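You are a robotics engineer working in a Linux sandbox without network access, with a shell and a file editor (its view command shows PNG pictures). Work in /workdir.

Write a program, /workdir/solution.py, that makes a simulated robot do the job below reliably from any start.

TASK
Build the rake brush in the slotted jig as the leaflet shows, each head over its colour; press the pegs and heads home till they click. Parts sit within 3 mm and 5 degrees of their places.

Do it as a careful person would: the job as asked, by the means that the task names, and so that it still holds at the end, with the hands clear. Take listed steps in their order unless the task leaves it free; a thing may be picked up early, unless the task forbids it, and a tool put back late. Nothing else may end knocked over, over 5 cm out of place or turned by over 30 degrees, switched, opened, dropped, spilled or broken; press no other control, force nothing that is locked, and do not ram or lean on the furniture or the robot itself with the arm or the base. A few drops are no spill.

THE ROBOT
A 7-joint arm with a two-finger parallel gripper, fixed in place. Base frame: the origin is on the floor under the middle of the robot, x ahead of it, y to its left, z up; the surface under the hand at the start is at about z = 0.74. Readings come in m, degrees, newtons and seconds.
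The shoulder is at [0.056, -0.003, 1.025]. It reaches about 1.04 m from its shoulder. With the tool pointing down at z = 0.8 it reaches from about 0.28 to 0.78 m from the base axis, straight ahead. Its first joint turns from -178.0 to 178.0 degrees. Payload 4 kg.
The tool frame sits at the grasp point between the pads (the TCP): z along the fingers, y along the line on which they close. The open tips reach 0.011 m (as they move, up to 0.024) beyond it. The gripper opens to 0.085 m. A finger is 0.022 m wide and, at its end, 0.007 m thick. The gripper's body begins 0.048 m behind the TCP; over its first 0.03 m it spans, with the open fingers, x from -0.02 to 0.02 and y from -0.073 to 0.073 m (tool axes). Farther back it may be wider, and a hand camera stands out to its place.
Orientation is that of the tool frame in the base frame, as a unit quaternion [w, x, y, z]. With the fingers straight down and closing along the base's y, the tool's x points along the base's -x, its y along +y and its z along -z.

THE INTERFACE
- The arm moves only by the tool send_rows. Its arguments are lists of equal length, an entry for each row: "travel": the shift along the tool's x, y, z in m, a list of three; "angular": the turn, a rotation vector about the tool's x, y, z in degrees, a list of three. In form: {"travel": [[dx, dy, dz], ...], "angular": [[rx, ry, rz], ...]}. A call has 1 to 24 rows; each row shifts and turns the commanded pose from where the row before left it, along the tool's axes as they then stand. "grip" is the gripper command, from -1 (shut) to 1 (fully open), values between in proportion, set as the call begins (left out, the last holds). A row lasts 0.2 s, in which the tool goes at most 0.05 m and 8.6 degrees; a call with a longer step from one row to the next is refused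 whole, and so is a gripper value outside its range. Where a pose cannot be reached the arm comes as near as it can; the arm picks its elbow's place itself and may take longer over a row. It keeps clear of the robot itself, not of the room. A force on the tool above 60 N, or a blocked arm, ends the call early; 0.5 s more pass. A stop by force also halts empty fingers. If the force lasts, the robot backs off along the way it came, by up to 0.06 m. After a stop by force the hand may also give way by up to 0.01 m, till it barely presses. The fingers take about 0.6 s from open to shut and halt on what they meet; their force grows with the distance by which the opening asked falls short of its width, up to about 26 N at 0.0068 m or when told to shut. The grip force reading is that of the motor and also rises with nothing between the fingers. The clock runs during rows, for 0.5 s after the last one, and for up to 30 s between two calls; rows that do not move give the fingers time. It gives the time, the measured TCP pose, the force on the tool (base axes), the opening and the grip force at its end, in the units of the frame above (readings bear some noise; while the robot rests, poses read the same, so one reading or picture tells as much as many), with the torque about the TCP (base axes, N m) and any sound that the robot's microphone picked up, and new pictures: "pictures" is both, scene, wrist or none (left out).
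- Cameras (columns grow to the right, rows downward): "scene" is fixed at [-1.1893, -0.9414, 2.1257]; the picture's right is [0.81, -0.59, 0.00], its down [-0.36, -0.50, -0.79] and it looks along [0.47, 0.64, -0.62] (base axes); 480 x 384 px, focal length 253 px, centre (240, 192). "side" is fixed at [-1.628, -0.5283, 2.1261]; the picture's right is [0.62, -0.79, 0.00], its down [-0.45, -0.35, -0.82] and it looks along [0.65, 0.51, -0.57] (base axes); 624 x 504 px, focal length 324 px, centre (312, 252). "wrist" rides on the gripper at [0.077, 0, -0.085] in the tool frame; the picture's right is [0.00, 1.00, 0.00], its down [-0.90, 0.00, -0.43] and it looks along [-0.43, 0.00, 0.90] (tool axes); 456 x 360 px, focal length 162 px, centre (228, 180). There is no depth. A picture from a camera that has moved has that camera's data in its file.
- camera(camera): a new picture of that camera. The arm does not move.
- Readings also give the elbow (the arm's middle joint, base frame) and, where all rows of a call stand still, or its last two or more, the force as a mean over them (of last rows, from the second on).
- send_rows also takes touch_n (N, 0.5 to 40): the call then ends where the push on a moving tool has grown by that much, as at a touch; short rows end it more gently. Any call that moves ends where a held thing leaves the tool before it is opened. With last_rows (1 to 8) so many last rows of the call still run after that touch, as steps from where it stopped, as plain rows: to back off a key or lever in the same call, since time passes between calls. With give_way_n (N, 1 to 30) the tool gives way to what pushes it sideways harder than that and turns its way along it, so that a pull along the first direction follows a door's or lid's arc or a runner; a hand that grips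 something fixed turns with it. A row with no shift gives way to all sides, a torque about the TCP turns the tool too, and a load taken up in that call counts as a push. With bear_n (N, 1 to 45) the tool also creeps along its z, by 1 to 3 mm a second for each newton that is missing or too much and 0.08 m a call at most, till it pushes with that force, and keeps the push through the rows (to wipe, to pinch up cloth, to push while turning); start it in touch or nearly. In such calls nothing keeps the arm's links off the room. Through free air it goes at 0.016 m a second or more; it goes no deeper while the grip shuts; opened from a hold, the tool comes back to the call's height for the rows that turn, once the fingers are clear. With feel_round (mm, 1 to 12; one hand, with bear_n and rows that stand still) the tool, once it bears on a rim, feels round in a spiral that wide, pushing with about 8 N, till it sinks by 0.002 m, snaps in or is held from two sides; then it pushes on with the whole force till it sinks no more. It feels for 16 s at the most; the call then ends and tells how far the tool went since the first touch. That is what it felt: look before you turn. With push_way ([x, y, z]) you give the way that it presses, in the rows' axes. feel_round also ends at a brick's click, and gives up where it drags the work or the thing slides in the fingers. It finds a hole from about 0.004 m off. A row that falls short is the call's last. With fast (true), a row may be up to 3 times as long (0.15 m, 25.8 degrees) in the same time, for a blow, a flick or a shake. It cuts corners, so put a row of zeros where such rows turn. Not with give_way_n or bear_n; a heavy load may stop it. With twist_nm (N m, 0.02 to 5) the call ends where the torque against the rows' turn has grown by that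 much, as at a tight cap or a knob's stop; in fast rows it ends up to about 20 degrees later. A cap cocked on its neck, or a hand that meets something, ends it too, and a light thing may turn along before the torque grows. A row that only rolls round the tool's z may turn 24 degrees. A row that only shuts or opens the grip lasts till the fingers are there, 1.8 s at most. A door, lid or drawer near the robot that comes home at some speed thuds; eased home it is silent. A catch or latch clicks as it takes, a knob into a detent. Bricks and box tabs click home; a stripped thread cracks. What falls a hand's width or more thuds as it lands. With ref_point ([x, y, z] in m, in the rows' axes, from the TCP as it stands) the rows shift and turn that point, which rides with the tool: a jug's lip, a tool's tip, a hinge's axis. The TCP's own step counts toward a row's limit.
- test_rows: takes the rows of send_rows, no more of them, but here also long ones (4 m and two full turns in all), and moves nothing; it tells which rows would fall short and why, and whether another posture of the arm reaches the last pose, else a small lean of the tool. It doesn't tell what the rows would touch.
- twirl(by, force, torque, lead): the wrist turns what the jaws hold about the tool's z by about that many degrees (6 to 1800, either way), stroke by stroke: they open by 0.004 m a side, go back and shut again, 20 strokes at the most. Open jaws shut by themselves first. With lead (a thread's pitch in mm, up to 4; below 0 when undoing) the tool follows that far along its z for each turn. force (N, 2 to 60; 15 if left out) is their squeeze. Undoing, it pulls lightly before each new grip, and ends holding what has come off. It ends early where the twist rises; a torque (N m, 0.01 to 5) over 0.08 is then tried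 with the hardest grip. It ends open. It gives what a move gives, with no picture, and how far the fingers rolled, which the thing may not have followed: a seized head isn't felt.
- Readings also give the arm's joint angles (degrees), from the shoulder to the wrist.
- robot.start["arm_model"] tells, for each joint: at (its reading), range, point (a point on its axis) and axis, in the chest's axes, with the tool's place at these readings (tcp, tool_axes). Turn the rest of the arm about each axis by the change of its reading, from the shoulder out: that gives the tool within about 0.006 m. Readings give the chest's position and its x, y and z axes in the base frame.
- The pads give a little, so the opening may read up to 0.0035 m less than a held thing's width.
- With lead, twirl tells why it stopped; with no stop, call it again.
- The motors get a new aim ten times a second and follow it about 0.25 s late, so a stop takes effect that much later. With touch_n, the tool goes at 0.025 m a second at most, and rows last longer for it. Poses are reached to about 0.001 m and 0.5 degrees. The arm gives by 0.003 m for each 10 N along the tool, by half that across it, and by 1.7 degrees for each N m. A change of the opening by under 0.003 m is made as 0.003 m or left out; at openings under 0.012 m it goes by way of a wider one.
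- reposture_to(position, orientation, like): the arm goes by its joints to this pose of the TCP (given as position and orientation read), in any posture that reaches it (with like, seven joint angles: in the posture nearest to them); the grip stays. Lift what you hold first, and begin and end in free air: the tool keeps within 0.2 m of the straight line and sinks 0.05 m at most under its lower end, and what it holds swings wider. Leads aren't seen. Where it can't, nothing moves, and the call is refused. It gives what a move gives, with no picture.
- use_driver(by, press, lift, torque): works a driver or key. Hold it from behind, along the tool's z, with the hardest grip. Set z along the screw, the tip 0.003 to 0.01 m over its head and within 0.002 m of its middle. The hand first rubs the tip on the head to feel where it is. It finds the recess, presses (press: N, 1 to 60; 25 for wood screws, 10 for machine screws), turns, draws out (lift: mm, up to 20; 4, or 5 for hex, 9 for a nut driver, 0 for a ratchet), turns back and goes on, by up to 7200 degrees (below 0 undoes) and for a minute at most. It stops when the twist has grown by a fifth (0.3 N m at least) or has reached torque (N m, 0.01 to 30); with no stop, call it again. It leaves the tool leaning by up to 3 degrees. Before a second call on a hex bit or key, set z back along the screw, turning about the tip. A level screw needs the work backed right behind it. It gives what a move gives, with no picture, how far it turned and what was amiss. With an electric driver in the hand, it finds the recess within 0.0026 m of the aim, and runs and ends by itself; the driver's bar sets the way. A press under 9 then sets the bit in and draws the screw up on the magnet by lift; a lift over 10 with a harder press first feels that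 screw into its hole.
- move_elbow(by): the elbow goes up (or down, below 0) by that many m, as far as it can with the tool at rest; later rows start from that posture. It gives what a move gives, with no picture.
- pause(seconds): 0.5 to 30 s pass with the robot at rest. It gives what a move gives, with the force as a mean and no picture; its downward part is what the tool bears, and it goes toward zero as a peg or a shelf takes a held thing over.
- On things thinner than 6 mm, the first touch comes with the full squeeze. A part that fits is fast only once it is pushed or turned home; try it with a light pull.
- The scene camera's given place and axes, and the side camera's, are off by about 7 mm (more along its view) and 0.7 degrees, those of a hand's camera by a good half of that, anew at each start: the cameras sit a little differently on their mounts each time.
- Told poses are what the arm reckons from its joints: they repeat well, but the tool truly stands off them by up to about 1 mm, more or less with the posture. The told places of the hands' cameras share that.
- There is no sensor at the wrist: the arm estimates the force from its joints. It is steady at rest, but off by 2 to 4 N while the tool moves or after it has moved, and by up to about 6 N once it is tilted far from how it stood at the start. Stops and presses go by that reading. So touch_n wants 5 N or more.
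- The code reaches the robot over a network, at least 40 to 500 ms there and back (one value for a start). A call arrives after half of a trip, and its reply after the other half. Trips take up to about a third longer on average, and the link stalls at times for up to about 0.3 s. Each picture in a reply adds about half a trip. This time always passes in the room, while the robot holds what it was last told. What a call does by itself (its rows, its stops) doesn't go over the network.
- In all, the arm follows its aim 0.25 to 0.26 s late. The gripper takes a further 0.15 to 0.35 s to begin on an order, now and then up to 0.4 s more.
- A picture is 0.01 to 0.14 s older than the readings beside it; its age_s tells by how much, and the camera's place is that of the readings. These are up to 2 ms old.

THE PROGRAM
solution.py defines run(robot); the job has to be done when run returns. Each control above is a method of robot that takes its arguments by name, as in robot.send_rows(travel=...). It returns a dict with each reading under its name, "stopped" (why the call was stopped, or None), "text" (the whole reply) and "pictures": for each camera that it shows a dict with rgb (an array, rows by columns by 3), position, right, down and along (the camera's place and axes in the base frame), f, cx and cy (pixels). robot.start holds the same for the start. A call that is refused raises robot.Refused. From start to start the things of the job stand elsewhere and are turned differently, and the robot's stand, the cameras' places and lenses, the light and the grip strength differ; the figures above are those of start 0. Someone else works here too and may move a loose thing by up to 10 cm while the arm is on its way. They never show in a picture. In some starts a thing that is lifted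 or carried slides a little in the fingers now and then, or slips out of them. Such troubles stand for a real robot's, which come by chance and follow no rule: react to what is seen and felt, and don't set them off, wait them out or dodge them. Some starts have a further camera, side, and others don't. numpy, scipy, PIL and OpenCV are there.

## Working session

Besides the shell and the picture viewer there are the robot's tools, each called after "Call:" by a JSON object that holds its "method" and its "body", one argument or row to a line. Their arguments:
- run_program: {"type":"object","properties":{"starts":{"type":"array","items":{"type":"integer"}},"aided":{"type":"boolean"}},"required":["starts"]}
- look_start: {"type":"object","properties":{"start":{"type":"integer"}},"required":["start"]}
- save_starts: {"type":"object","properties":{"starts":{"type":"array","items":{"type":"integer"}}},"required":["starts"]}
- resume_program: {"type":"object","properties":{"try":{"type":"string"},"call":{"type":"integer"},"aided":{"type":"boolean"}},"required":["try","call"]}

Start 0 reads:
time: 0.0
position: [0.3271, -0.3241, 1.0607]
orientation: [0.0, -0.001, 1.0, 0.0]
contact_force: [0.0, 0.0, 0.0]
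wrist_torque: [0.0, 0.0, 0.0]
width: 0.0851
gripper_force: 0.1
joint angles: [-50.6, 15.4, 0.1, 85.7, 0.0, 79.0, -129.2]
elbow: [0.1269, -0.0902, 1.4311]
chest position: [0.0, -0.0, 1.0249]
chest axes: [[1.0, 0.0, 0.0], [0.0, 1.0, 0.0], [0.0, 0.0, 1.0]]
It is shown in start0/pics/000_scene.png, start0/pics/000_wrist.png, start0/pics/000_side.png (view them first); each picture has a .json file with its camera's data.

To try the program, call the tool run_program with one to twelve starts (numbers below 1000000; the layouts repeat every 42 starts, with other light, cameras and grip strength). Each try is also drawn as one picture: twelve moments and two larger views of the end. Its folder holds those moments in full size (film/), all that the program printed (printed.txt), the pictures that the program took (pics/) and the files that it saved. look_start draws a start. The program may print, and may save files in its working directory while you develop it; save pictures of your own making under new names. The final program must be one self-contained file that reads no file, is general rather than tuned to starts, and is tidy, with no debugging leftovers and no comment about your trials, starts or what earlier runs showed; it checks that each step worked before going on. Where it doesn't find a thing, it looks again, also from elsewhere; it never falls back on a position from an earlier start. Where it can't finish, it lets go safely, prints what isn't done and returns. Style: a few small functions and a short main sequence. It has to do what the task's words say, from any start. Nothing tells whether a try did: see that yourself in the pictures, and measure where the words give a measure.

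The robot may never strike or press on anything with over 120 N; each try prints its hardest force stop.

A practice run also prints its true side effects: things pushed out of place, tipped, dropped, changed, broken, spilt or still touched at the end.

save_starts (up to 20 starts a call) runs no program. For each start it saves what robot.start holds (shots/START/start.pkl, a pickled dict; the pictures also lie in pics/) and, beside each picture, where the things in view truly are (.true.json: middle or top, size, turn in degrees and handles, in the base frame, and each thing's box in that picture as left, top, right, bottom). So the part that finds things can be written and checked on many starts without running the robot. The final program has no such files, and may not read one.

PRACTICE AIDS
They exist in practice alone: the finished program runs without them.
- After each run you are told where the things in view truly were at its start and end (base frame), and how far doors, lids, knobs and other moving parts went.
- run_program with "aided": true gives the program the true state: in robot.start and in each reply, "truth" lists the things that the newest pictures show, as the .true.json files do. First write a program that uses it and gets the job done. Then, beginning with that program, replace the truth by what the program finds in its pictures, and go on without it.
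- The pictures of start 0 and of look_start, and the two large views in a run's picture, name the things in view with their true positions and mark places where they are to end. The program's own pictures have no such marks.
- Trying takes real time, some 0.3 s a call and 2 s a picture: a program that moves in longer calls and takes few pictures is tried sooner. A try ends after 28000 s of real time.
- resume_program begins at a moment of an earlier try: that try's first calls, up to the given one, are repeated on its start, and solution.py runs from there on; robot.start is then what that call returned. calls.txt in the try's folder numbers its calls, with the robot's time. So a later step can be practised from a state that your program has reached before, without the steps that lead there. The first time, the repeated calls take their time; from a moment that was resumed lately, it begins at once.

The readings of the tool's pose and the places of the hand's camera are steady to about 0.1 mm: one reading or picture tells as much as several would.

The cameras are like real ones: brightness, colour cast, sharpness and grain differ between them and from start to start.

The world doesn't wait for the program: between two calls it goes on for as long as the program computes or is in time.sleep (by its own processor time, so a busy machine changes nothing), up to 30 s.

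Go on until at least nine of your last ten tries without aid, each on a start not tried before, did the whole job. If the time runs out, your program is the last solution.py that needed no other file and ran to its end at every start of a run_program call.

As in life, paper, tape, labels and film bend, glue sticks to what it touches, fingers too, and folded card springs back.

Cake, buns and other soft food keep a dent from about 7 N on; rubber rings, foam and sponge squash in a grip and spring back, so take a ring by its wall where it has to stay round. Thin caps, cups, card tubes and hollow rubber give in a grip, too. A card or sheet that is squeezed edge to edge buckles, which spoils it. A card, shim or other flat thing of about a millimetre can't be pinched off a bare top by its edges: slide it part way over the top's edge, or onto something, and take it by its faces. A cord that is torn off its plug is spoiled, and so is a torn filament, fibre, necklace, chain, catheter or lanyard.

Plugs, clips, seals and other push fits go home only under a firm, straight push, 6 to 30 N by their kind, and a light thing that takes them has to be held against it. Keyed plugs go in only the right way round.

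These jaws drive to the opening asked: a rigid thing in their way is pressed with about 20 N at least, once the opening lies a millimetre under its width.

```bash
cd /workdir; ls -laR . | head -50; for f in start0/pics/*.json; do echo $f; cat $f; echo; done; nproc; free -g; python3 -c "import cv2, scipy, numpy; print(cv2.__version__, scipy.__version__, numpy.__version__)"
```

```text
.:
total 16
drwxr-xr-x  4 agent agent 4096 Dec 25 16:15 .
drwxr-xr-x 22 root  root  4096 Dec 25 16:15 ..
drwxr-xr-x  2 agent agent 4096 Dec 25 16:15 pics
drwxr-xr-x  3 agent agent 4096 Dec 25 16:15 start0

./pics:
total 8
drwxr-xr-x 2 agent agent 4096 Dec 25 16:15 .
drwxr-xr-x 4 agent agent 4096 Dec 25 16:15 ..

./start0:
total 12
drwxr-xr-x 3 agent agent 4096 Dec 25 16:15 .
drwxr-xr-x 4 agent agent 4096 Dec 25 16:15 ..
drwxr-xr-x 2 agent agent 4096 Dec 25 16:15 pics

./start0/pics:
total 1080
drwxr-xr-x 2 agent agent   4096 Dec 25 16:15 .
drwxr-xr-x 3 agent agent   4096 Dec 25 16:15 ..
-rw-r--r-- 1 agent agent    199 Jan  1  1970 000_scene.json
-rw-r--r-- 1 agent agent 286825 Jan  1  1970 000_scene.png
-rw-r--r-- 1 agent agent    196 Jan  1  1970 000_side.json
-rw-r--r-- 1 agent agent 486306 Jan  1  1970 000_side.png
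-rw-r--r-- 1 agent agent    195 Jan  1  1970 000_wrist.json
-rw-r--r-- 1 agent agent 304566 Jan  1  1970 000_wrist.png
start0/pics/000_scene.json
{"position": [-1.1893, -0.9414, 2.1257], "right": [0.8065, -0.5913, 0.0], "down": [-0.3642, -0.4968, -0.7878], "along": [0.4658, 0.6353, -0.616], "f": 252.8, "cx": 240.0, "cy": 192.0, "age_s": 0.052}
start0/pics/000_side.json
{"position": [-1.628, -0.5283, 2.1261], "right": [0.6166, -0.7873, 0.0], "down": [-0.445, -0.3485, -0.825], "along": [0.6495, 0.5087, -0.5652], "f": 324.0, "cx": 312.0, "cy": 252.0, "age_s": 0.03}
start0/pics/000_wrist.json
{"position": [0.2504, -0.3242, 1.1452], "right": [-0.0032, 1.0, 0.001], "down": [0.9039, 0.0025, 0.4276], "along": [0.4276, 0.0023, -0.9039], "f": 161.8, "cx": 228.0, "cy": 180.0, "age_s": 0.041}
2
               total        used        free      shared  buff/cache   available
Mem:               3           0           3           0           0           3
Swap:              0           0           0
4.12.0 1.16.1 2.3.5
```

View /workdir/start0/pics/000_scene.png

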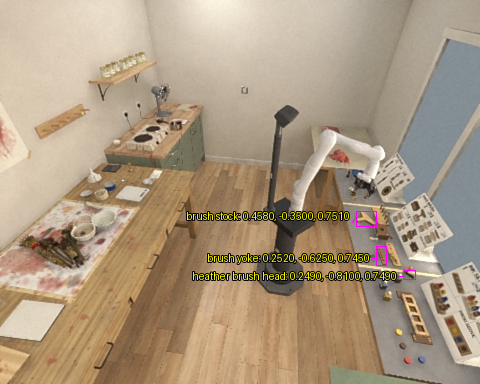

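View /workdir/start0/pics/000_wrist.png

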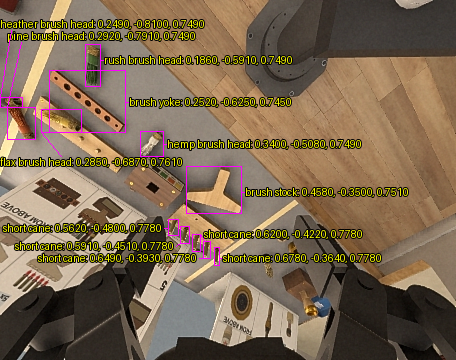

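View /workdir/start0/pics/000_side.png

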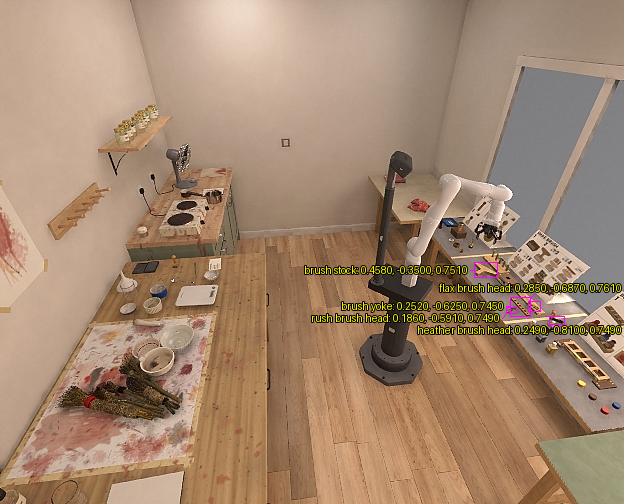

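Call:
{"method": "save_starts", "body": {
  "starts": [0,1,2,3,4,5,6,7,8,9,10,11,12,13,14,15,16,17,18,19]
}}

```text
shots/0: start.pkl, pics/000_scene.true.json, pics/000_wrist.true.json, pics/000_side.true.json
shots/1: start.pkl, pics/000_scene.true.json, pics/000_wrist.true.json, pics/000_side.true.json
shots/2: start.pkl, pics/000_scene.true.json, pics/000_wrist.true.json, pics/000_side.true.json
shots/3: start.pkl, pics/000_scene.true.json, pics/000_wrist.true.json, pics/000_side.true.json
shots/4: start.pkl, pics/000_scene.true.json, pics/000_wrist.true.json, pics/000_side.true.json
shots/5: start.pkl, pics/000_scene.true.json, pics/000_wrist.true.json, pics/000_side.true.json
shots/6: start.pkl, pics/000_scene.true.json, pics/000_wrist.true.json, pics/000_side.true.json
shots/7: start.pkl, pics/000_scene.true.json, pics/000_wrist.true.json, pics/000_side.true.json
shots/8: start.pkl, pics/000_scene.true.json, pics/000_wrist.true.json, pics/000_side.true.json
shots/9: start.pkl, pics/000_scene.true.json, pics/000_wrist.true.json, pics/000_side.true.json
shots/10: start.pkl, pics/000_scene.true.json, pics/000_wrist.true.json, pics/000_side.true.json
shots/11: start.pkl, pics/000_scene.true.json, pics/000_wrist.true.json, pics/000_side.true.json
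shots/12: start.pkl, pics/000_scene.true.json, pics/000_wrist.true.json, pics/000_side.true.json
shots/13: start.pkl, pics/000_scene.true.json, pics/000_wrist.true.json, pics/000_side.true.json
shots/14: start.pkl, pics/000_scene.true.json, pics/000_wrist.true.json, pics/000_side.true.json
shots/15: start.pkl, pics/000_scene.true.json, pics/000_wrist.true.json, pics/000_side.true.json
shots/16: start.pkl, pics/000_scene.true.json, pics/000_wrist.true.json, pics/000_side.true.json
shots/17: start.pkl, pics/000_scene.true.json, pics/000_wrist.true.json, pics/000_side.true.json
shots/18: start.pkl, pics/000_scene.true.json, pics/000_wrist.true.json, pics/000_side.true.json
shots/19: start.pkl, pics/000_scene.true.json, pics/000_wrist.true.json, pics/000_side.true.json
```

Call:
{"method": "look_start", "body": {
  "start": 1
}}

```text
time: 0.0
position: [0.3318, -0.2609, 1.0347]
orientation: [0.001, 0.001, 1.0, 0.0]
contact_force: [0.0, 0.0, 0.0]
wrist_torque: [0.0, 0.0, 0.0]
width: 0.0853
gripper_force: 0.1
joint angles: [-39.2, 10.4, 5.8, 97.1, -1.1, 72.5, -134.8]
elbow: [0.1161, -0.0519, 1.4389]
chest position: [-0.0001, -0.0001, 1.0248]
chest axes: [[1.0, 0.0, 0.0], [0.0, 1.0, 0.0], [0.0, 0.0, 1.0]]
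pictures: runs/002_start1/pics/000_scene.png, runs/002_start1/pics/000_wrist.png, runs/002_start1/pics/000_side.png
```

```bash
cd /workdir; cat shots/0/pics/000_wrist.true.json; echo; python3 -c "
import pickle
d=pickle.load(open('shots/0/start.pkl','rb'))
for k,v in d.items():
    if k=='pictures':
        for c,p in v.items(): print(c,{a:(b.shape if hasattr(b,'shape') else b) for a,b in p.items()})
    else: print(k,v)
"; ls shots/0/pics
```

```text
{"time_s": 0.0, "things": [{"name": "brush stock", "centre": [0.458, -0.35, 0.751], "size": [0.152, 0.022, 0.112], "yaw": -109.0, "tilt": 90, "foot_top_z": [0.74, 0.762], "box": [186, 166, 241, 213]}, {"name": "brush yoke", "centre": [0.252, -0.625, 0.745], "size": [0.152, 0.022, 0.01], "yaw": 46.0, "tilt": 0, "foot_top_z": [0.74, 0.75], "box": [49, 70, 125, 132]}, {"name": "short cane", "centre": [0.678, -0.364, 0.778], "size": [0.016, 0.016, 0.066], "yaw": -135.0, "tilt": 0, "foot_top_z": [0.745, 0.811], "box": [214, 247, 219, 265]}, {"name": "short cane", "centre": [0.649, -0.393, 0.778], "size": [0.016, 0.016, 0.066], "yaw": -135.0, "tilt": 0, "foot_top_z": [0.745, 0.811], "box": [203, 241, 210, 258]}, {"name": "short cane", "centre": [0.62, -0.422, 0.778], "size": [0.016, 0.016, 0.066], "yaw": -135.0, "tilt": 0, "foot_top_z": [0.745, 0.811], "box": [192, 234, 200, 251]}, {"name": "short cane", "centre": [0.591, -0.451, 0.778], "size": [0.016, 0.016, 0.066], "yaw": -135.0, "tilt": 0, "foot_top_z": [0.745, 0.811], "box": [180, 226, 189, 243]}, {"name": "short cane", "centre": [0.562, -0.48, 0.778], "size": [0.016, 0.016, 0.066], "yaw": -135.0, "tilt": 0, "foot_top_z": [0.745, 0.811], "box": [168, 219, 178, 235]}, {"name": "flax brush head", "centre": [0.285, -0.687, 0.761], "size": [0.019, 0.019, 0.068], "yaw": 61.0,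 "tilt": 90, "foot_top_z": [0.752, 0.771], "box": [41, 109, 81, 132]}, {"name": "pine brush head", "centre": [0.292, -0.791, 0.749], "size": [0.019, 0.019, 0.068], "yaw": 1.0, "tilt": 90, "foot_top_z": [0.74, 0.759], "box": [7, 107, 35, 139]}, {"name": "rush brush head", "centre": [0.186, -0.591, 0.749], "size": [0.019, 0.019, 0.068], "yaw": 155.0, "tilt": 90, "foot_top_z": [0.74, 0.759], "box": [85, 44, 100, 86]}, {"name": "heather brush head", "centre": [0.249, -0.81, 0.749], "size": [0.019, 0.019, 0.068], "yaw": 92.0, "tilt": 90, "foot_top_z": [0.74, 0.759], "box": [0, 97, 22, 107]}, {"name": "hemp brush head", "centre": [0.34, -0.508, 0.749], "size": [0.019, 0.019, 0.068], "yaw": 134.0, "tilt": 90, "foot_top_z": [0.74, 0.759], "box": [140, 131, 163, 156]}]}
stopped None
text time: 0.0
position: [0.3271, -0.3241, 1.0607]
orientation: [0.0, -0.001, 1.0, 0.0]
contact_force: [0.0, 0.0, 0.0]
wrist_torque: [0.0, 0.0, 0.0]
width: 0.0851
gripper_force: 0.1
joint angles: [-50.6, 15.4, 0.1, 85.7, 0.0, 79.0, -129.2]
elbow: [0.1269, -0.0902, 1.4311]
chest position: [0.0, -0.0, 1.0249]
chest axes: [[1.0, 0.0, 0.0], [0.0, 1.0, 0.0], [0.0, 0.0, 1.0]]
time 0.0
position [0.3271, -0.3241, 1.0607]
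orientation [0.0, -0.001, 1.0, 0.0]
contact_force [0.0, 0.0, 0.0]
wrist_torque [0.0, 0.0, 0.0]
width 0.0851
gripper_force 0.1
joint angles [-50.6, 15.4, 0.1, 85.7, 0.0, 79.0, -129.2]
elbow [0.1269, -0.0902, 1.4311]
chest position [0.0, -0.0, 1.0249]
chest axes [[1.0, 0.0, 0.0], [0.0, 1.0, 0.0], [0.0, 0.0, 1.0]]
scene {'position': (3,), 'right': (3,), 'down': (3,), 'along': (3,), 'f': 252.8, 'cx': 240.0, 'cy': 192.0, 'age_s': 0.052, 'rgb': (384, 480, 3)}
wrist {'position': (3,), 'right': (3,), 'down': (3,), 'along': (3,), 'f': 161.8, 'cx': 228.0, 'cy': 180.0, 'age_s': 0.041, 'rgb': (360, 456, 3)}
side {'position': (3,), 'right': (3,), 'down': (3,), 'along': (3,), 'f': 324.0, 'cx': 312.0, 'cy': 252.0, 'age_s': 0.03, 'rgb': (504, 624, 3)}
arm_model {'at': [-50.59, 15.36, 0.14, 85.68, -0.01, 79.01, -129.16], 'range': [[-175.0, 175.0], [-126.0, 126.0], [-175.0, 175.0], [2.0, 145.0], [-175.0, 175.0], [-117.0, 117.0], [-175.0, 175.0]], 'point': [[0.06, 0.0, -0.1284], [0.0558, -0.0034, 0.0], [0.0863, -0.0505, 0.2029], [0.1266, -0.0895, 0.4057], [0.261, -0.2439, 0.3658], [0.327, -0.3242, 0.3455], [0.327, -0.324, 0.1781]], 'axis': [[0.0, 0.0, 1.0], [0.7726, 0.6349, 0.0], [-0.1682, 0.2046, -0.9643], [0.7741, 0.6331, -0.0006], [-0.6213, 0.7598, 0.1915], [0.7741, 0.6331, -0.0004], [0.0008, -0.0004, 1.0]], 'slides': [False, False, False, False, False, False, False], 'tcp': [0.3269, -0.324, 0.036], 'tool_axes': [[-1.0, -0.0021, 0.0008], [-0.0021, 1.0, 0.0004], [-0.0008, 0.0004, -1.0]]}
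000_scene.json
000_scene.png
000_scene.true.json
000_side.json
000_side.png
000_side.true.json
000_wrist.json
000_wrist.png
000_wrist.true.json
```

View /workdir/runs/002_start1/pics/000_wrist.png

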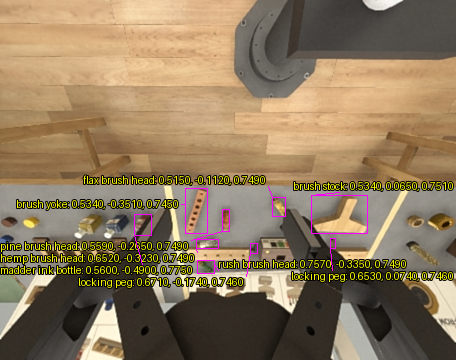

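```bash
cd /workdir; mkdir -p dev view; cat > dev/montage.py <<'EOF'
import sys, cv2, numpy as np
def montage(files, cols, out, scale=1.0, labels=None):
    ims=[cv2.imread(f) if isinstance(f,str) else f for f in files]
    h=max(i.shape[0] for i in ims); w=max(i.shape[1] for i in ims)
    h=int(h*scale); w=int(w*scale)
    rows=(len(ims)+cols-1)//cols
    M=np.zeros((rows*h,cols*w,3),np.uint8)
    for k,im in enumerate(ims):
        im=cv2.resize(im,None,fx=scale,fy=scale,interpolation=cv2.INTER_CUBIC if scale>1 else cv2.INTER_AREA)[:h,:w]
        cv2.putText(im,str(labels[k] if labels else k),(4,16),cv2.FONT_HERSHEY_SIMPLEX,0.55,(0,255,255),2)
        M[k//cols*h:k//cols*h+im.shape[0],k%cols*w:k%cols*w+im.shape[1]]=im
    cv2.imwrite(out,M)
if __name__=='__main__':
    montage(sys.argv[4:],int(sys.argv[2]),sys.argv[1],float(sys.argv[3]))
EOF
python3 dev/montage.py view/m.png 4 1 $(for i in $(seq 0 11); do echo shots/$i/pics/000_wrist.png; done)
python3 - <<'EOF'
import json,pickle,glob
for s in range(20):
    d=pickle.load(open(f'/workdir/shots/{s}/start.pkl','rb'))
    print(s,d['position'],d['orientation'],d['joint angles'],list(d['pictures']),d['pictures']['wrist']['rgb'].shape,d['pictures']['wrist']['f'], d['chest position'])
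    if s in (1,2,3):
        seen=set()
        for f in glob.glob(f'/workdir/shots/{s}/pics/*.true.json'):
            for t in json.load(open(f))['things']:
                k=(t['name'],tuple(t['centre']))
                if k in seen: continue
                seen.add(k); print('   ',{a:b for a,b in t.items() if a!='box'})
EOF
```

```text
0 [0.3271, -0.3241, 1.0607] [0.0, -0.001, 1.0, 0.0] [-50.6, 15.4, 0.1, 85.7, 0.0, 79.0, -129.2] ['scene', 'wrist', 'side'] (360, 456, 3) 161.8 [0.0, -0.0, 1.0249]
1 [0.3318, -0.2609, 1.0347] [0.001, 0.001, 1.0, 0.0] [-39.2, 10.4, 5.8, 97.1, -1.1, 72.5, -134.8] ['scene', 'wrist', 'side'] (360, 456, 3) 161.8 [-0.0001, -0.0001, 1.0248]
    {'name': 'brush stock', 'centre': [0.534, 0.065, 0.751], 'size': [0.152, 0.022, 0.112], 'yaw': -92.0, 'tilt': 90, 'foot_top_z': [0.74, 0.762]}
    {'name': 'brush yoke', 'centre': [0.534, -0.351, 0.745], 'size': [0.152, 0.022, 0.01], 'yaw': 161.0, 'tilt': 0, 'foot_top_z': [0.74, 0.75]}
    {'name': 'flax brush head', 'centre': [0.515, -0.112, 0.749], 'size': [0.019, 0.019, 0.068], 'yaw': -143.0, 'tilt': 90, 'foot_top_z': [0.74, 0.759]}
    {'name': 'pine brush head', 'centre': [0.559, -0.265, 0.749], 'size': [0.019, 0.019, 0.068], 'yaw': 1.0, 'tilt': 90, 'foot_top_z': [0.74, 0.759]}
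    {'name': 'rush brush head', 'centre': [0.757, -0.335, 0.749], 'size': [0.019, 0.019, 0.068], 'yaw': 129.0, 'tilt': 90, 'foot_top_z': [0.737, 0.762]}
    {'name': 'hemp brush head', 'centre': [0.652, -0.323, 0.749], 'size': [0.019, 0.019, 0.068], 'yaw': -81.0, 'tilt': 90, 'foot_top_z': [0.74, 0.759]}
    {'name': 'locking peg', 'centre': [0.653, 0.074, 0.746], 'size': [0.013, 0.013, 0.041], 'yaw': 23.0, 'tilt': 90, 'foot_top_z': [0.74, 0.753]}
    {'name': 'locking peg', 'centre': [0.671, -0.174, 0.746], 'size': [0.013, 0.013, 0.041], 'yaw': 166.0, 'tilt': 90, 'foot_top_z': [0.74, 0.753]}
    {'name': 'madder ink bottle', 'centre': [0.56, -0.49, 0.775], 'size': [0.036, 0.036, 0.07], 'yaw': -95.0, 'tilt': 0, 'foot_top_z': [0.74, 0.81]}
2 [0.4777, -0.0815, 1.0263] [0.0, 0.0, 1.0, 0.0] [17.1, 19.2, 39.3, 90.6, -12.5, 74.6, -156.0] ['scene', 'wrist', 'side'] (360, 456, 3) 161.8 [-0.0, -0.0001, 1.0249]
    {'name': 'brush stock', 'centre': [0.462, 0.209, 0.751], 'size': [0.152, 0.022, 0.112], 'yaw': -105.0, 'tilt': 90, 'foot_top_z': [0.74, 0.762]}
    {'name': 'brush yoke', 'centre': [0.472, -0.273, 0.745], 'size': [0.152, 0.022, 0.01], 'yaw': 15.0, 'tilt': 0, 'foot_top_z': [0.74, 0.75]}
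    {'name': 'short cane', 'centre': [0.637, 0.272, 0.778], 'size': [0.016, 0.016, 0.066], 'yaw': -90.0, 'tilt': 0, 'foot_top_z': [0.745, 0.811]}
    {'name': 'short cane', 'centre': [0.637, 0.231, 0.778], 'size': [0.016, 0.016, 0.066], 'yaw': -90.0, 'tilt': 0, 'foot_top_z': [0.745, 0.811]}
    {'name': 'short cane', 'centre': [0.637, 0.19, 0.778], 'size': [0.016, 0.016, 0.066], 'yaw': -90.0, 'tilt': 0, 'foot_top_z': [0.745, 0.811]}
    {'name': 'short cane', 'centre': [0.637, 0.149, 0.778], 'size': [0.016, 0.016, 0.066], 'yaw': -90.0, 'tilt': 0, 'foot_top_z': [0.745, 0.811]}
    {'name': 'short cane', 'centre': [0.637, 0.108, 0.778], 'size': [0.016, 0.016, 0.066], 'yaw': -90.0, 'tilt': 0, 'foot_top_z': [0.745, 0.811]}
    {'name': 'flax brush head', 'centre': [0.551, -0.108, 0.756], 'size': [0.019, 0.019, 0.068], 'yaw': -113.0, 'tilt': 101, 'foot_top_z': [0.738, 0.773]}
    {'name': 'pine brush head', 'centre': [0.371, -0.049, 0.749], 'size': [0.019, 0.019, 0.068], 'yaw': -51.0, 'tilt': 89, 'foot_top_z': [0.737, 0.761]}
    {'name': 'rush brush head', 'centre': [0.441, 0.009, 0.749], 'size': [0.019, 0.019, 0.068], 'yaw': 70.0, 'tilt': 90, 'foot_top_z': [0.74, 0.759]}
    {'name': 'heather brush head', 'centre': [0.664, -0.188, 0.749], 'size': [0.019, 0.019, 0.068], 'yaw': -178.0, 'tilt': 90, 'foot_top_z': [0.738, 0.76]}
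    {'name': 'hemp brush head', 'centre': [0.611, -0.07, 0.749], 'size': [0.019, 0.019, 0.068], 'yaw': -2.0, 'tilt': 90, 'foot_top_z': [0.74, 0.759]}
    {'name': 'locking peg', 'centre': [0.667, 0.142, 0.746], 'size': [0.013, 0.013, 0.041], 'yaw': -111.0, 'tilt': 90, 'foot_top_z': [0.74, 0.753]}
    {'name': 'rake brush leaflet', 'centre': [0.798, 0.015, 0.873], 'size': [0.42, 0.193, 0.265], 'yaw': -89.0, 'tilt': 0, 'foot_top_z': [0.74, 1.005]}
    {'name': 'madder ink bottle', 'centre': [0.46, -0.39, 0.775], 'size': [0.036, 0.036, 0.07], 'yaw': -95.0, 'tilt': 0, 'foot_top_z': [0.74, 0.81]}
    {'name': 'walnut ink bottle', 'centre': [0.56, -0.405, 0.775], 'size': [0.036, 0.036, 0.07], 'yaw': -86.0, 'tilt': 0, 'foot_top_z': [0.74, 0.81]}
3 [0.3507, -0.2976, 1.0452] [0.0, 0.0, 1.0, 0.0] [-45.1, 15.2, 1.0, 88.8, -0.3, 76.0, -133.9] ['scene', 'wrist', 'side'] (360, 456, 3) 161.8 [0.0, -0.0, 1.0247]
    {'name': 'brush stock', 'centre': [0.511, 0.07, 0.751], 'size': [0.152, 0.022, 0.112], 'yaw': -90.0, 'tilt': 90, 'foot_top_z': [0.74, 0.762]}
    {'name': 'brush yoke', 'centre': [0.461, -0.328, 0.745], 'size': [0.152, 0.022, 0.01], 'yaw': -54.0, 'tilt': 0, 'foot_top_z': [0.74, 0.75]}
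    {'name': 'short cane', 'centre': [0.687, 0.172, 0.778], 'size': [0.016, 0.016, 0.066], 'yaw': -90.0, 'tilt': 0, 'foot_top_z': [0.745, 0.811]}
    {'name': 'short cane', 'centre': [0.687, 0.131, 0.778], 'size': [0.016, 0.016, 0.066], 'yaw': -90.0, 'tilt': 0, 'foot_top_z': [0.745, 0.811]}
    {'name': 'short cane', 'centre': [0.687, 0.09, 0.778], 'size': [0.016, 0.016, 0.066], 'yaw': -90.0, 'tilt': 0, 'foot_top_z': [0.745, 0.811]}
    {'name': 'short cane', 'centre': [0.687, 0.049, 0.778], 'size': [0.016, 0.016, 0.066], 'yaw': -90.0, 'tilt': 0, 'foot_top_z': [0.745, 0.811]}
    {'name': 'flax brush head', 'centre': [0.456, -0.267, 0.755], 'size': [0.019, 0.019, 0.068], 'yaw': -36.0, 'tilt': 80, 'foot_top_z': [0.738, 0.771]}
    {'name': 'pine brush head', 'centre': [0.566, -0.301, 0.749], 'size': [0.019, 0.019, 0.068], 'yaw': 159.0, 'tilt': 90, 'foot_top_z': [0.74, 0.759]}
    {'name': 'rush brush head', 'centre': [0.505, -0.087, 0.749], 'size': [0.019, 0.019, 0.068], 'yaw': -141.0, 'tilt': 90, 'foot_top_z': [0.74, 0.759]}
    {'name': 'heather brush head', 'centre': [0.521, -0.178, 0.749], 'size': [0.019, 0.019, 0.068], 'yaw': 7.0, 'tilt': 90, 'foot_top_z': [0.74, 0.759]}
    {'name': 'hemp brush head', 'centre': [0.596, -0.022, 0.749], 'size': [0.019, 0.019, 0.068], 'yaw': -103.0, 'tilt': 90, 'foot_top_z': [0.736, 0.762]}
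    {'name': 'locking peg', 'centre': [0.573, -0.245, 0.746], 'size': [0.013, 0.013, 0.041], 'yaw': 169.0, 'tilt': 90, 'foot_top_z': [0.74, 0.753]}
    {'name': 'madder ink bottle', 'centre': [0.51, -0.49, 0.775], 'size': [0.036, 0.036, 0.07], 'yaw': -95.0, 'tilt': 0, 'foot_top_z': [0.74, 0.81]}
    {'name': 'woad ink bottle', 'centre': [0.51, -0.565, 0.775], 'size': [0.036, 0.036, 0.07], 'yaw': -84.0, 'tilt': 0, 'foot_top_z': [0.74, 0.81]}
    {'name': 'walnut ink bottle', 'centre': [0.61, -0.505, 0.775], 'size': [0.036, 0.036, 0.07], 'yaw': -86.0, 'tilt': 0, 'foot_top_z': [0.74, 0.81]}
4 [0.3546, 0.3432, 1.0334] [0.001, -0.001, 1.0, 0.001] [50.1, 20.4, 1.3, 83.7, -0.5, 75.8, 131.3] ['scene', 'wrist', 'side'] (360, 456, 3) 161.8 [-0.0002, -0.0, 1.0248]
5 [0.4825, 0.0016, 1.0321] [0.001, -0.001, 1.0, 0.0] [-41.1, 29.5, -65.2, 88.0, 27.0, 79.8, 154.0] ['scene', 'wrist', 'side'] (360, 456, 3) 161.8 [0.0001, 0.0, 1.0247]
6 [0.3472, -0.3013, 0.9999] [0.0, 0.0, 1.0, 0.0] [-46.2, 17.2, 0.5, 94.6, -0.2, 68.2, -133.2] ['scene', 'wrist', 'side'] (360, 456, 3) 161.8 [0.0001, -0.0001, 1.0246]
7 [0.3426, -0.3061, 1.0331] [-0.001, 0.001, 1.0, 0.001] [-46.4, 15.8, 1.5, 90.2, -0.4, 74.1, -132.2] ['scene', 'wrist', 'side'] (360, 456, 3) 161.8 [0.0, 0.0, 1.0249]
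8 [0.2649, -0.3758, 1.0389] [0.0, 0.0, 1.0, 0.0] [-61.0, 17.1, 0.7, 87.4, -0.2, 75.5, -118.2] ['scene', 'wrist', 'side'] (360, 456, 3) 161.8 [-0.0001, 0.0001, 1.0248]
9 [0.421, 0.186, 1.0233] [0.0, 0.0, 1.0, 0.002] [-1.5, 18.9, -38.7, 92.5, 12.1, 72.8, 140.8] ['scene', 'wrist', 'side'] (360, 456, 3) 161.8 [-0.0001, -0.0001, 1.0248]
10 [0.3389, -0.3102, 1.1029] [0.001, -0.001, 1.0, 0.001] [-34.3, 14.3, 18.9, 80.0, -4.7, 86.5, -126.9] ['scene', 'wrist', 'side'] (360, 456, 3) 161.8 [-0.0001, -0.0001, 1.0246]
11 [0.4794, 0.2553, 1.0243] [0.0, -0.001, 1.0, 0.0] [15.6, 28.4, -25.7, 76.1, 12.2, 78.2, 138.9] ['scene', 'wrist', 'side'] (360, 456, 3) 161.8 [-0.0001, -0.0, 1.0248]
12 [0.451, 0.0883, 1.0502] [0.0, 0.0, 1.0, 0.0] [-31.3, 24.8, -64.8, 89.2, 22.6, 80.5, 144.7] ['scene', 'wrist', 'side'] (360, 456, 3) 161.8 [-0.0001, -0.0, 1.0248]
13 [0.4248, 0.1765, 1.0976] [0.0, 0.0, 1.0, 0.0] [3.6, 14.9, -29.6, 81.8, 7.4, 85.2, 147.0] ['scene', 'wrist', 'side'] (360, 456, 3) 161.8 [0.0001, 0.0001, 1.0248]
14 [0.4307, 0.1911, 1.0543] [0.0, 0.0, 1.0, 0.0] [2.2, 18.4, -34.4, 86.3, 10.5, 78.5, 142.6] ['scene', 'wrist', 'side'] (360, 456, 3) 161.8 [0.0001, -0.0001, 1.0248]
15 [0.4899, -0.2366, 1.0218] [0.001, 0.0, 1.0, 0.0] [-7.1, 28.1, 35.8, 78.3, -16.4, 78.7, -137.1] ['scene', 'wrist', 'side'] (360, 456, 3) 161.8 [-0.0, 0.0, 1.0248]
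16 [0.4381, 0.1735, 1.0296] [0.0, 0.0, 1.0, 0.0] [-4.0, 20.3, -39.6, 89.9, 13.2, 74.7, 142.5] ['scene', 'wrist', 'side'] (360, 456, 3) 161.8 [0.0, 0.0001, 1.0248]
17 [0.4788, -0.2447, 1.0239] [0.0, 0.0, 1.0, 0.0] [-8.2, 27.3, 36.0, 79.1, -16.0, 78.7, -135.7] ['scene', 'wrist', 'side'] (360, 456, 3) 161.8 [0.0002, -0.0001, 1.0248]
18 [0.4491, 0.03, 1.0341] [0.0, 0.001, 1.0, -0.002] [129.7, -43.8, 81.6, 96.3, 43.4, 91.4, 129.7] ['scene', 'wrist', 'side'] (360, 456, 3) 161.8 [-0.0001, -0.0, 1.0249]
19 [0.4592, 0.0245, 1.0711] [0.001, 0.0, 1.0, 0.0] [-45.2, 40.8, -93.7, 86.2, 41.0, 95.2, 134.9] ['scene', 'wrist', 'side'] (360, 456, 3) 161.8 [0.0001, 0.0, 1.0248]
```

View /workdir/view/m.png

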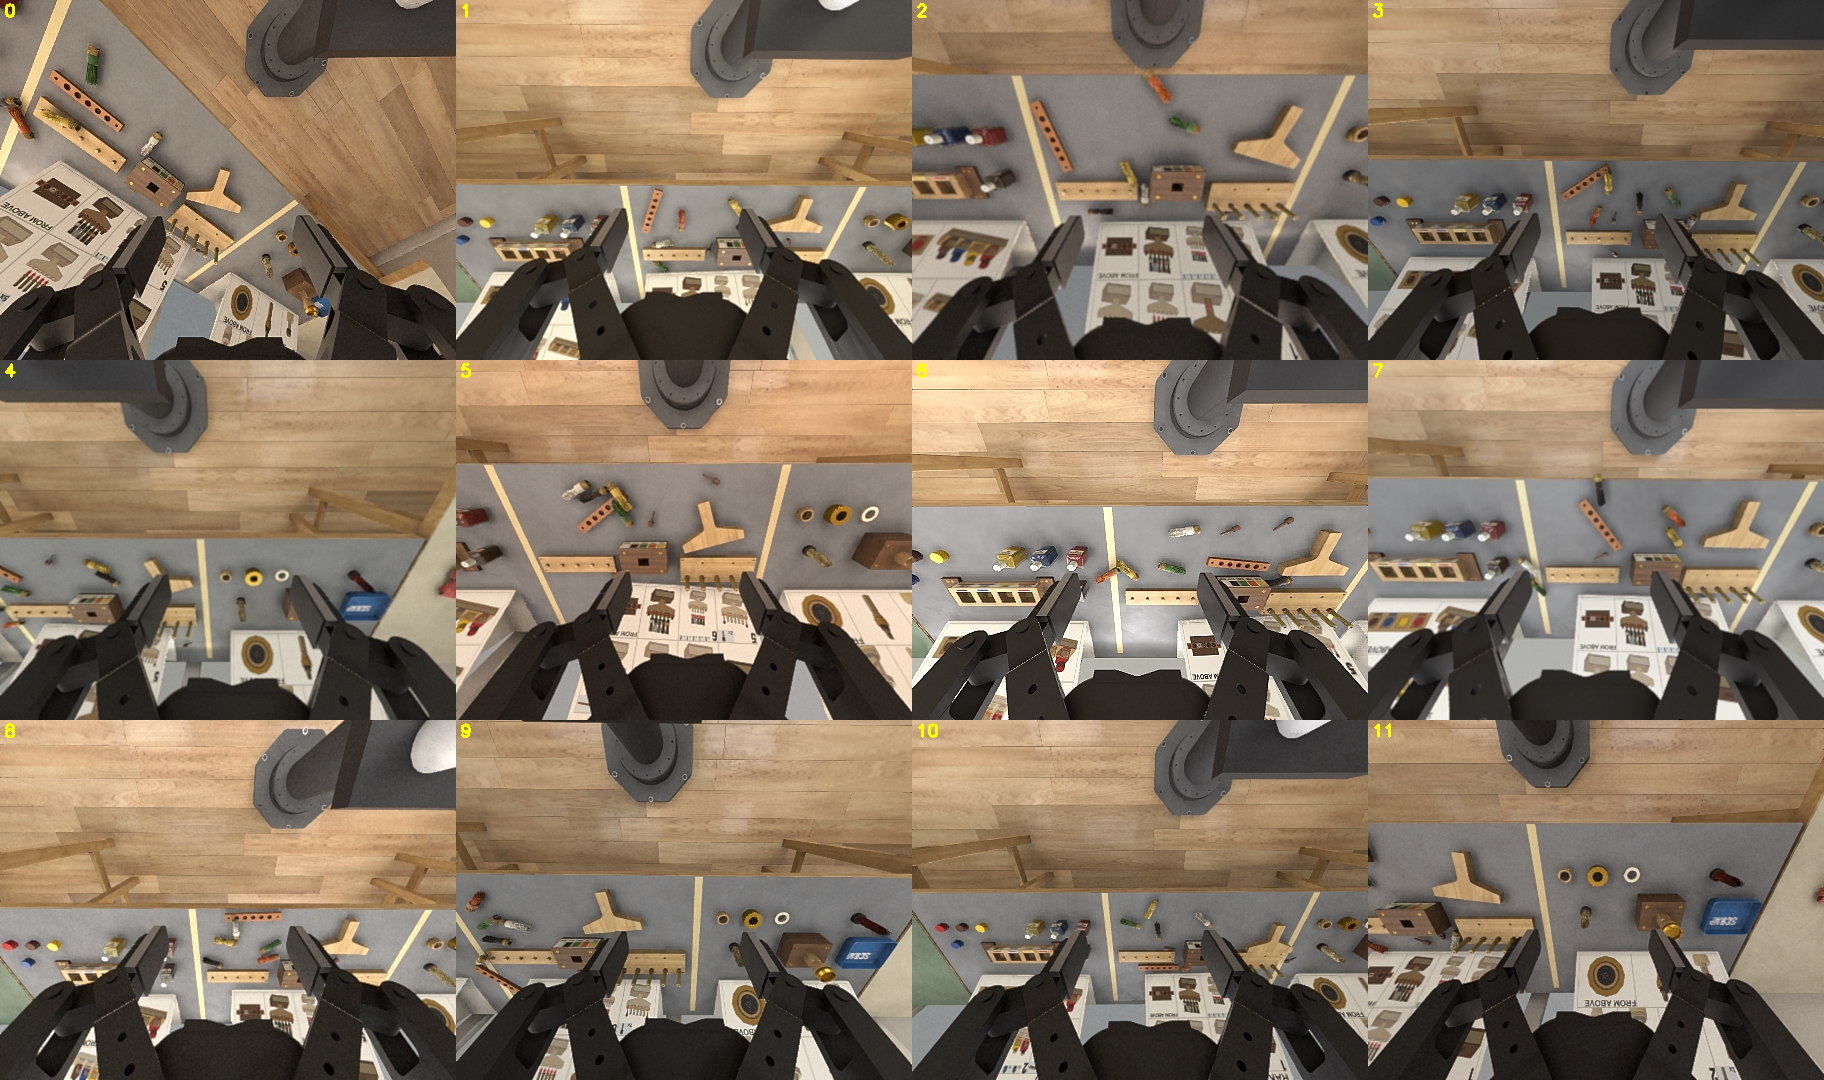

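```bash
cd /workdir; cat > dev/lib0.py <<'EOF'
import numpy as np, cv2, pickle
from scipy.spatial.transform import Rotation as Rot

def quat_R(q): return Rot.from_quat([q[1],q[2],q[3],q[0]]).as_matrix()
def R_quat(R):
    q=Rot.from_matrix(R).as_quat(); return [float(q[3]),float(q[0]),float(q[1]),float(q[2])]
def rot(axis,deg):
    a=np.array(axis,float); return Rot.from_rotvec(a/np.linalg.norm(a)*np.radians(deg)).as_matrix()
DOWN=np.array([[-1,0,0],[0,1,0],[0,0,-1.]])
def unit(v): v=np.array(v,float); return v/np.linalg.norm(v)
class Arm:
    def __init__(s,robot):
        s.r=robot; s.take(robot.start); s.p=s.mp.copy(); s.R=s.mR.copy()
    def take(s,o):
        s.o=o; s.mp=np.array(o['position'],float); s.mR=quat_R(o['orientation']); return o
    def rows(s,p,R,step=0.045,astep=8):
        d=np.array(p)-s.p; w=Rot.from_matrix(s.R.T@R).as_rotvec()
        n=max(1,int(np.ceil(max(np.linalg.norm(d)/step,np.degrees(np.linalg.norm(w))/astep))))
        T=[];A=[]
        for i in range(n):
            Ri=s.R@Rot.from_rotvec(w*i/n).as_matrix()
            T.append((Ri.T@d/n).tolist()); A.append(np.degrees(w/n).tolist())
        return T,A
    def go(s,p,R=None,step=0.045,astep=8,pictures=None,**kw):
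        R=s.R if R is None else R
        T,A=s.rows(p,R,step,astep)
        for i in range(0,len(T),24):
            k=dict(kw)
            if pictures and i+24>=len(T): k['pictures']=pictures
            o=s.take(s.r.send_rows(travel=T[i:i+24],angular=A[i:i+24],**k))
            if o['stopped']: break
        print('go',np.round(p,4),'->',s.mp,'ang err',np.round(np.degrees(Rot.from_matrix(R.T@s.mR).magnitude()),2),o['stopped'],o['joint angles'],o['contact_force'])
        s.p=s.mp.copy(); s.R=s.mR.copy()
        return o
EOF
cat dev/lib0.py > solution.py; cat >> solution.py <<'EOF'
def run(robot):
    a=Arm(robot)
    print([m for m in dir(robot) if not m.startswith('_')])
    print(robot.start.get('truth'))
    def look(p,R):
        a.go(p,R); o=robot.camera(camera='wrist'); print(o['text']); print(o.get('truth'))
    look([0.52,0.02,0.95],DOWN)
    look([0.55,0.02,1.05],rot([0,1,0],-55)@DOWN)
    look([0.66,0.02,1.03],rot([0,1,0],-55)@DOWN)
    for y in (-0.11,0.02,0.15):
        look([0.72,y,1.04],rot([0,1,0],-55)@DOWN)
    for y in (0.15,0.02,-0.11):
        look([0.67,y,0.94],rot([0,1,0],-55)@DOWN)
    look([0.6,0.02,0.92],DOWN)
    look([0.62,0.02,0.85],DOWN)
    look([0.55,0.02,0.85],rot([0,1,0],-25)@DOWN)
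    look([0.55,0.2,0.88],DOWN)
    look([0.55,-0.2,0.85],DOWN)
    look([0.48,-0.05,0.82],DOWN)
EOF
```

```text
(no output)
```

Call:
{"method": "run_program", "body": {
  "starts": [2],
  "aided": true
}}

```text
start 2: the program ran to its end; ended at 28 s after 30 calls; force stops 0; side effects: none; picture: runs/003_start2/film.png
truly, at the start (base frame, m): brush stock middle [0.462, 0.209, 0.751], turned -105.0 degrees; brush yoke middle [0.472, -0.273, 0.745], turned 15.0 degrees; short cane middle [0.637, 0.272, 0.778], turned -90.0 degrees; short cane middle [0.637, 0.231, 0.778], turned -90.0 degrees; short cane middle [0.637, 0.19, 0.778], turned -90.0 degrees; short cane middle [0.637, 0.149, 0.778], turned -90.0 degrees; short cane middle [0.637, 0.108, 0.778], turned -90.0 degrees; flax brush head middle [0.551, -0.108, 0.756], turned -113.0 degrees; pine brush head middle [0.371, -0.049, 0.749], turned -51.0 degrees; rush brush head middle [0.441, 0.009, 0.749], turned 70.0 degrees; heather brush head middle [0.664, -0.188, 0.749], turned -178.0 degrees; hemp brush head middle [0.611, -0.07, 0.749], turned -2.0 degrees; locking peg middle [0.667, 0.142, 0.746], turned -111.0 degrees; rake brush leaflet middle [0.798, 0.015, 0.873], turned -89.0 degrees; madder ink bottle middle [0.46, -0.39, 0.775], turned -95.0 degrees; walnut ink bottle middle [0.56, -0.405, 0.775], turned -86.0 degrees
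truly, at the end (base frame, m): brush stock middle [0.462, 0.209, 0.751], turned -105.0 degrees; brush yoke middle [0.472, -0.273, 0.745], turned 15.0 degrees; short cane middle [0.637, 0.231, 0.778], turned -90.0 degrees; short cane middle [0.637, 0.108, 0.778], turned -90.0 degrees; flax brush head middle [0.551, -0.108, 0.756], turned -113.0 degrees; pine brush head middle [0.371, -0.049, 0.749], turned -51.0 degrees; rush brush head middle [0.441, 0.009, 0.749], turned 70.0 degrees; heather brush head middle [0.664, -0.188, 0.749], turned -178.0 degrees; hemp brush head middle [0.611, -0.07, 0.749], turned -2.0 degrees; rake brush leaflet middle [0.798, 0.015, 0.873], turned -89.0 degrees; madder ink bottle middle [0.46, -0.39, 0.775], turned -95.0 degrees; walnut ink bottle middle [0.56, -0.405, 0.775], turned -86.0 degrees; woad ink bottle middle [0.46, -0.465, 0.775], turned -84.0 degrees
p_z': [0.74, 0.81]}, {'name': 'rake brush leaflet', 'centre': [0.798, 0.015, 0.873], 'size': [0.42, 0.193, 0.265], 'yaw': -89.0, 'tilt': 0, 'foot_top_z': [0.74, 1.005]}, {'name': 'weld ink bottle', 'centre': [0.46, -0.54, 0.775], 'size': [0.036, 0.036, 0.07], 'yaw': -98.0, 'tilt': 0, 'foot_top_z': [0.74, 0.81]}, {'name': 'ink stand', 'centre': [0.58, -0.62, 0.754], 'size': [0.222, 0.06, 0.028], 'yaw': -90.0, 'tilt': 0, 'foot_top_z': [0.74, 0.768]}]
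go [ 0.48 -0.05  0.82] -> [ 0.4798 -0.0486  0.8199] ang err 0.43 None [24.0, 39.4, 45.8, 110.3, -38.4, 46.7, -137.3] [1.0, 0.5, 0.3]
taken
[{'name': 'brush stock', 'centre': [0.462, 0.209, 0.751], 'size': [0.152, 0.022, 0.112], 'yaw': -105.0, 'tilt': 90, 'foot_top_z': [0.74, 0.762]}, {'name': 'brush yoke', 'centre': [0.472, -0.273, 0.745], 'size': [0.152, 0.022, 0.01], 'yaw': 15.0, 'tilt': 0, 'foot_top_z': [0.74, 0.75]}, {'name': 'short cane', 'centre': [0.637, 0.231, 0.778], 'size': [0.016, 0.016, 0.066], 'yaw': -90.0, 'tilt': 0, 'foot_top_z': [0.745, 0.811]}, {'name': 'short cane', 'centre': [0.637, 0.108, 0.778], 'size': [0.016, 0.016, 0.066], 'yaw': -90.0, 'tilt': 0, 'foot_top_z': [0.745, 0.811]}, {'name': 'flax brush head', 'centre': [0.551, -0.108, 0.756], 'size': [0.019, 0.019, 0.068], 'yaw': -113.0, 'tilt': 101, 'foot_top_z': [0.738, 0.773]}, {'name': 'pine brush head', 'centre': [0.371, -0.049, 0.749], 'size': [0.019, 0.019, 0.068], 'yaw': -51.0, 'tilt': 89, 'foot_top_z': [0.737, 0.761]}, {'name': 'rush brush head', 'centre': [0.441, 0.009, 0.749], 'size': [0.019, 0.019, 0.068], 'yaw': 70.0, 'tilt': 90, 'foot_top_z': [0.74, 0.759]}, {'name': 'heather brush head', 'centre': [0.664, -0.188, 0.749], 'size': [0.019, 0.019, 0.068], 'yaw': -178.0, 'tilt': 90, 'foot_top_z': [0.738, 0.76]}, {'name': 'hemp brush head', 'centre': [0.611, -0.07, 0.749], 'size': [0.019, 0.019, 0.068], 'yaw': -2.0, 'tilt': 90, 'foot_top_z': [0.74, 0.759]}, {'name': 'rake brush leaflet', 'centre': [0.798, 0.015, 0.873], 'size': [0.42, 0.193, 0.265], 'yaw': -89.0, 'tilt': 0, 'foot_top_z': [0.74, 1.005]}, {'name': 'madder ink bottle', 'centre': [0.46, -0.39, 0.775], 'size': [0.036, 0.036, 0.07], 'yaw': -95.0, 'tilt': 0, 'foot_top_z': [0.74, 0.81]}, {'name': 'walnut ink bottle', 'centre': [0.56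, -0.405, 0.775], 'size': [0.036, 0.036, 0.07], 'yaw': -86.0, 'tilt': 0, 'foot_top_z': [0.74, 0.81]}, {'name': 'woad ink bottle', 'centre': [0.46, -0.465, 0.775], 'size': [0.036, 0.036, 0.07], 'yaw': -84.0, 'tilt': 0, 'foot_top_z': [0.74, 0.81]}]
```

```bash
cd /workdir; ls runs/003_start2 runs/003_start2/pics; head -c 600 runs/003_start2/printed.txt; grep ^go runs/003_start2/printed.txt; cat runs/003_start2/calls.txt | head -8; python3 dev/montage.py view/m.png 4 1 $(ls runs/003_start2/pics/*wrist.png)
```

```text
runs/003_start2:
calls.txt
film
film.png
pics
printed.txt
solution.py

runs/003_start2/pics:
000_scene.json
000_scene.png
000_side.json
000_side.png
000_wrist.json
000_wrist.png
002_wrist.json
002_wrist.png
004_wrist.json
004_wrist.png
007_wrist.json
007_wrist.png
009_wrist.json
009_wrist.png
011_wrist.json
011_wrist.png
013_wrist.json
013_wrist.png
016_wrist.json
016_wrist.png
018_wrist.json
018_wrist.png
020_wrist.json
020_wrist.png
023_wrist.json
023_wrist.png
025_wrist.json
025_wrist.png
027_wrist.json
027_wrist.png
030_wrist.json
030_wrist.png
032_wrist.json
032_wrist.png
034_wrist.json
034_wrist.png
['Refused', 'start']
[{'name': 'brush stock', 'centre': [0.462, 0.209, 0.751], 'size': [0.152, 0.022, 0.112], 'yaw': -105.0, 'tilt': 90, 'foot_top_z': [0.74, 0.762]}, {'name': 'brush yoke', 'centre': [0.472, -0.273, 0.745], 'size': [0.152, 0.022, 0.01], 'yaw': 15.0, 'tilt': 0, 'foot_top_z': [0.74, 0.75]}, {'name': 'short cane', 'centre': [0.637, 0.272, 0.778], 'size': [0.016, 0.016, 0.066], 'yaw': -90.0, 'tilt': 0, 'foot_top_z': [0.745, 0.811]}, {'name': 'short cane', 'centre': [0.637, 0.231, 0.778], 'size': [0.016, 0.016, 0.066], 'yaw': -90.0, 'tilt': 0, 'foot_top_z': [0.745, 0.811]}, {'name'go [0.52 0.02 0.95] -> [0.5195 0.0203 0.9497] ang err 0.26 None [26.1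, 28.0, 35.5, 92.8, -17.3, 64.9, -166.4] [1.7, 0.4, 0.5]
go [0.55 0.02 1.05] -> [0.5498 0.0187 1.0506] ang err 0.49 None [62.7, 0.0, 60.0, 133.8, -13.7, -9.0, -168.4] [4.3, 1.8, -0.3]
go [0.66 0.02 1.03] -> [0.6609 0.0208 1.0302] ang err 0.18 None [4.2, 17.0, 1.0, 117.3, -16.3, -9.5, -166.0] [2.9, 0.0, 1.2]
go [ 0.72 -0.11  1.04] -> [ 0.72   -0.1092  1.041 ] ang err 0.36 None [-36.3, 27.3, -29.8, 102.6, 1.7, -0.6, -165.1] [2.8, -0.2, 1.6]
go [0.72 0.02 1.04] -> [0.72   0.0168 1.0402] ang err 0.43 None [3.1, 22.5, 0.7, 106.3, -30.3, -4.4, -151.4] [3.7, -1.3, -0.1]
go [0.72 0.15 1.04] -> [0.7193 0.1521 1.04  ] ang err 0.54 None [47.5, 28.7, 39.7, 102.2, -47.8, 2.3, -153.2] [3.2, 0.2, 0.7]
go [0.67 0.15 0.94] -> [0.6699 0.1504 0.9401] ang err 0.31 None [26.1, 31.4, 4.7, 116.8, -40.0, -26.2, -158.3] [3.5, 0.7, 0.0]
go [0.67 0.02 0.94] -> [0.6701 0.0199 0.9399] ang err 0.21 None [-3.0, 29.6, -8.0, 121.8, -12.2, -26.9, -168.2] [3.7, 1.1, -0.4]
go [ 0.67 -0.11  0.94] -> [ 0.6703 -0.1092  0.9411] ang err 0.36 None [-32.6, 32.4, -20.9, 118.3, 14.9, -22.3, -176.1] [3.7, 2.2, 0.2]
go [0.6  0.02 0.92] -> [0.6003 0.0208 0.9194] ang err 0.28 None [10.0, 37.5, 13.9, 77.5, -9.1, 66.1, -175.3] [1.4, 0.5, -0.1]
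go [0.62 0.02 0.85] -> [0.6212 0.0193 0.85  ] ang err 0.28 None [15.0, 45.7, 24.2, 78.0, -19.5, 60.5, -167.8] [1.2, 1.0, 0.8]
go [0.55 0.02 0.85] -> [0.548  0.0188 0.8497] ang err 0.34 None [15.9, 27.8, 17.7, 122.0, -52.6, 9.4, -131.4] [1.4, 1.2, 0.0]
go [0.55 0.2  0.88] -> [0.551  0.2001 0.88  ] ang err 0.58 None [48.1, 45.0, 47.0, 83.7, -33.9, 66.5, -175.6] [0.7, -0.1, -0.9]
go [ 0.55 -0.2   0.85] -> [ 0.5499 -0.1998  0.8463] ang err 0.66 None [2.4, 46.9, 44.8, 86.6, -36.5, 61.8, -128.7] [1.3, 1.3, 0.2]
go [ 0.48 -0.05  0.82] -> [ 0.4798 -0.0486  0.8199] ang err 0.43 None [24.0, 39.4, 45.8, 110.3, -38.4, 46.7, -137.3] [1.0, 0.5, 0.3]
1 1.2 s send_rows
2 1.3 s camera
3 4.0 s send_rows
4 4.1 s camera
5 6.7 s send_rows
6 6.8 s camera
7 8.2 s send_rows
8 8.4 s camera
```

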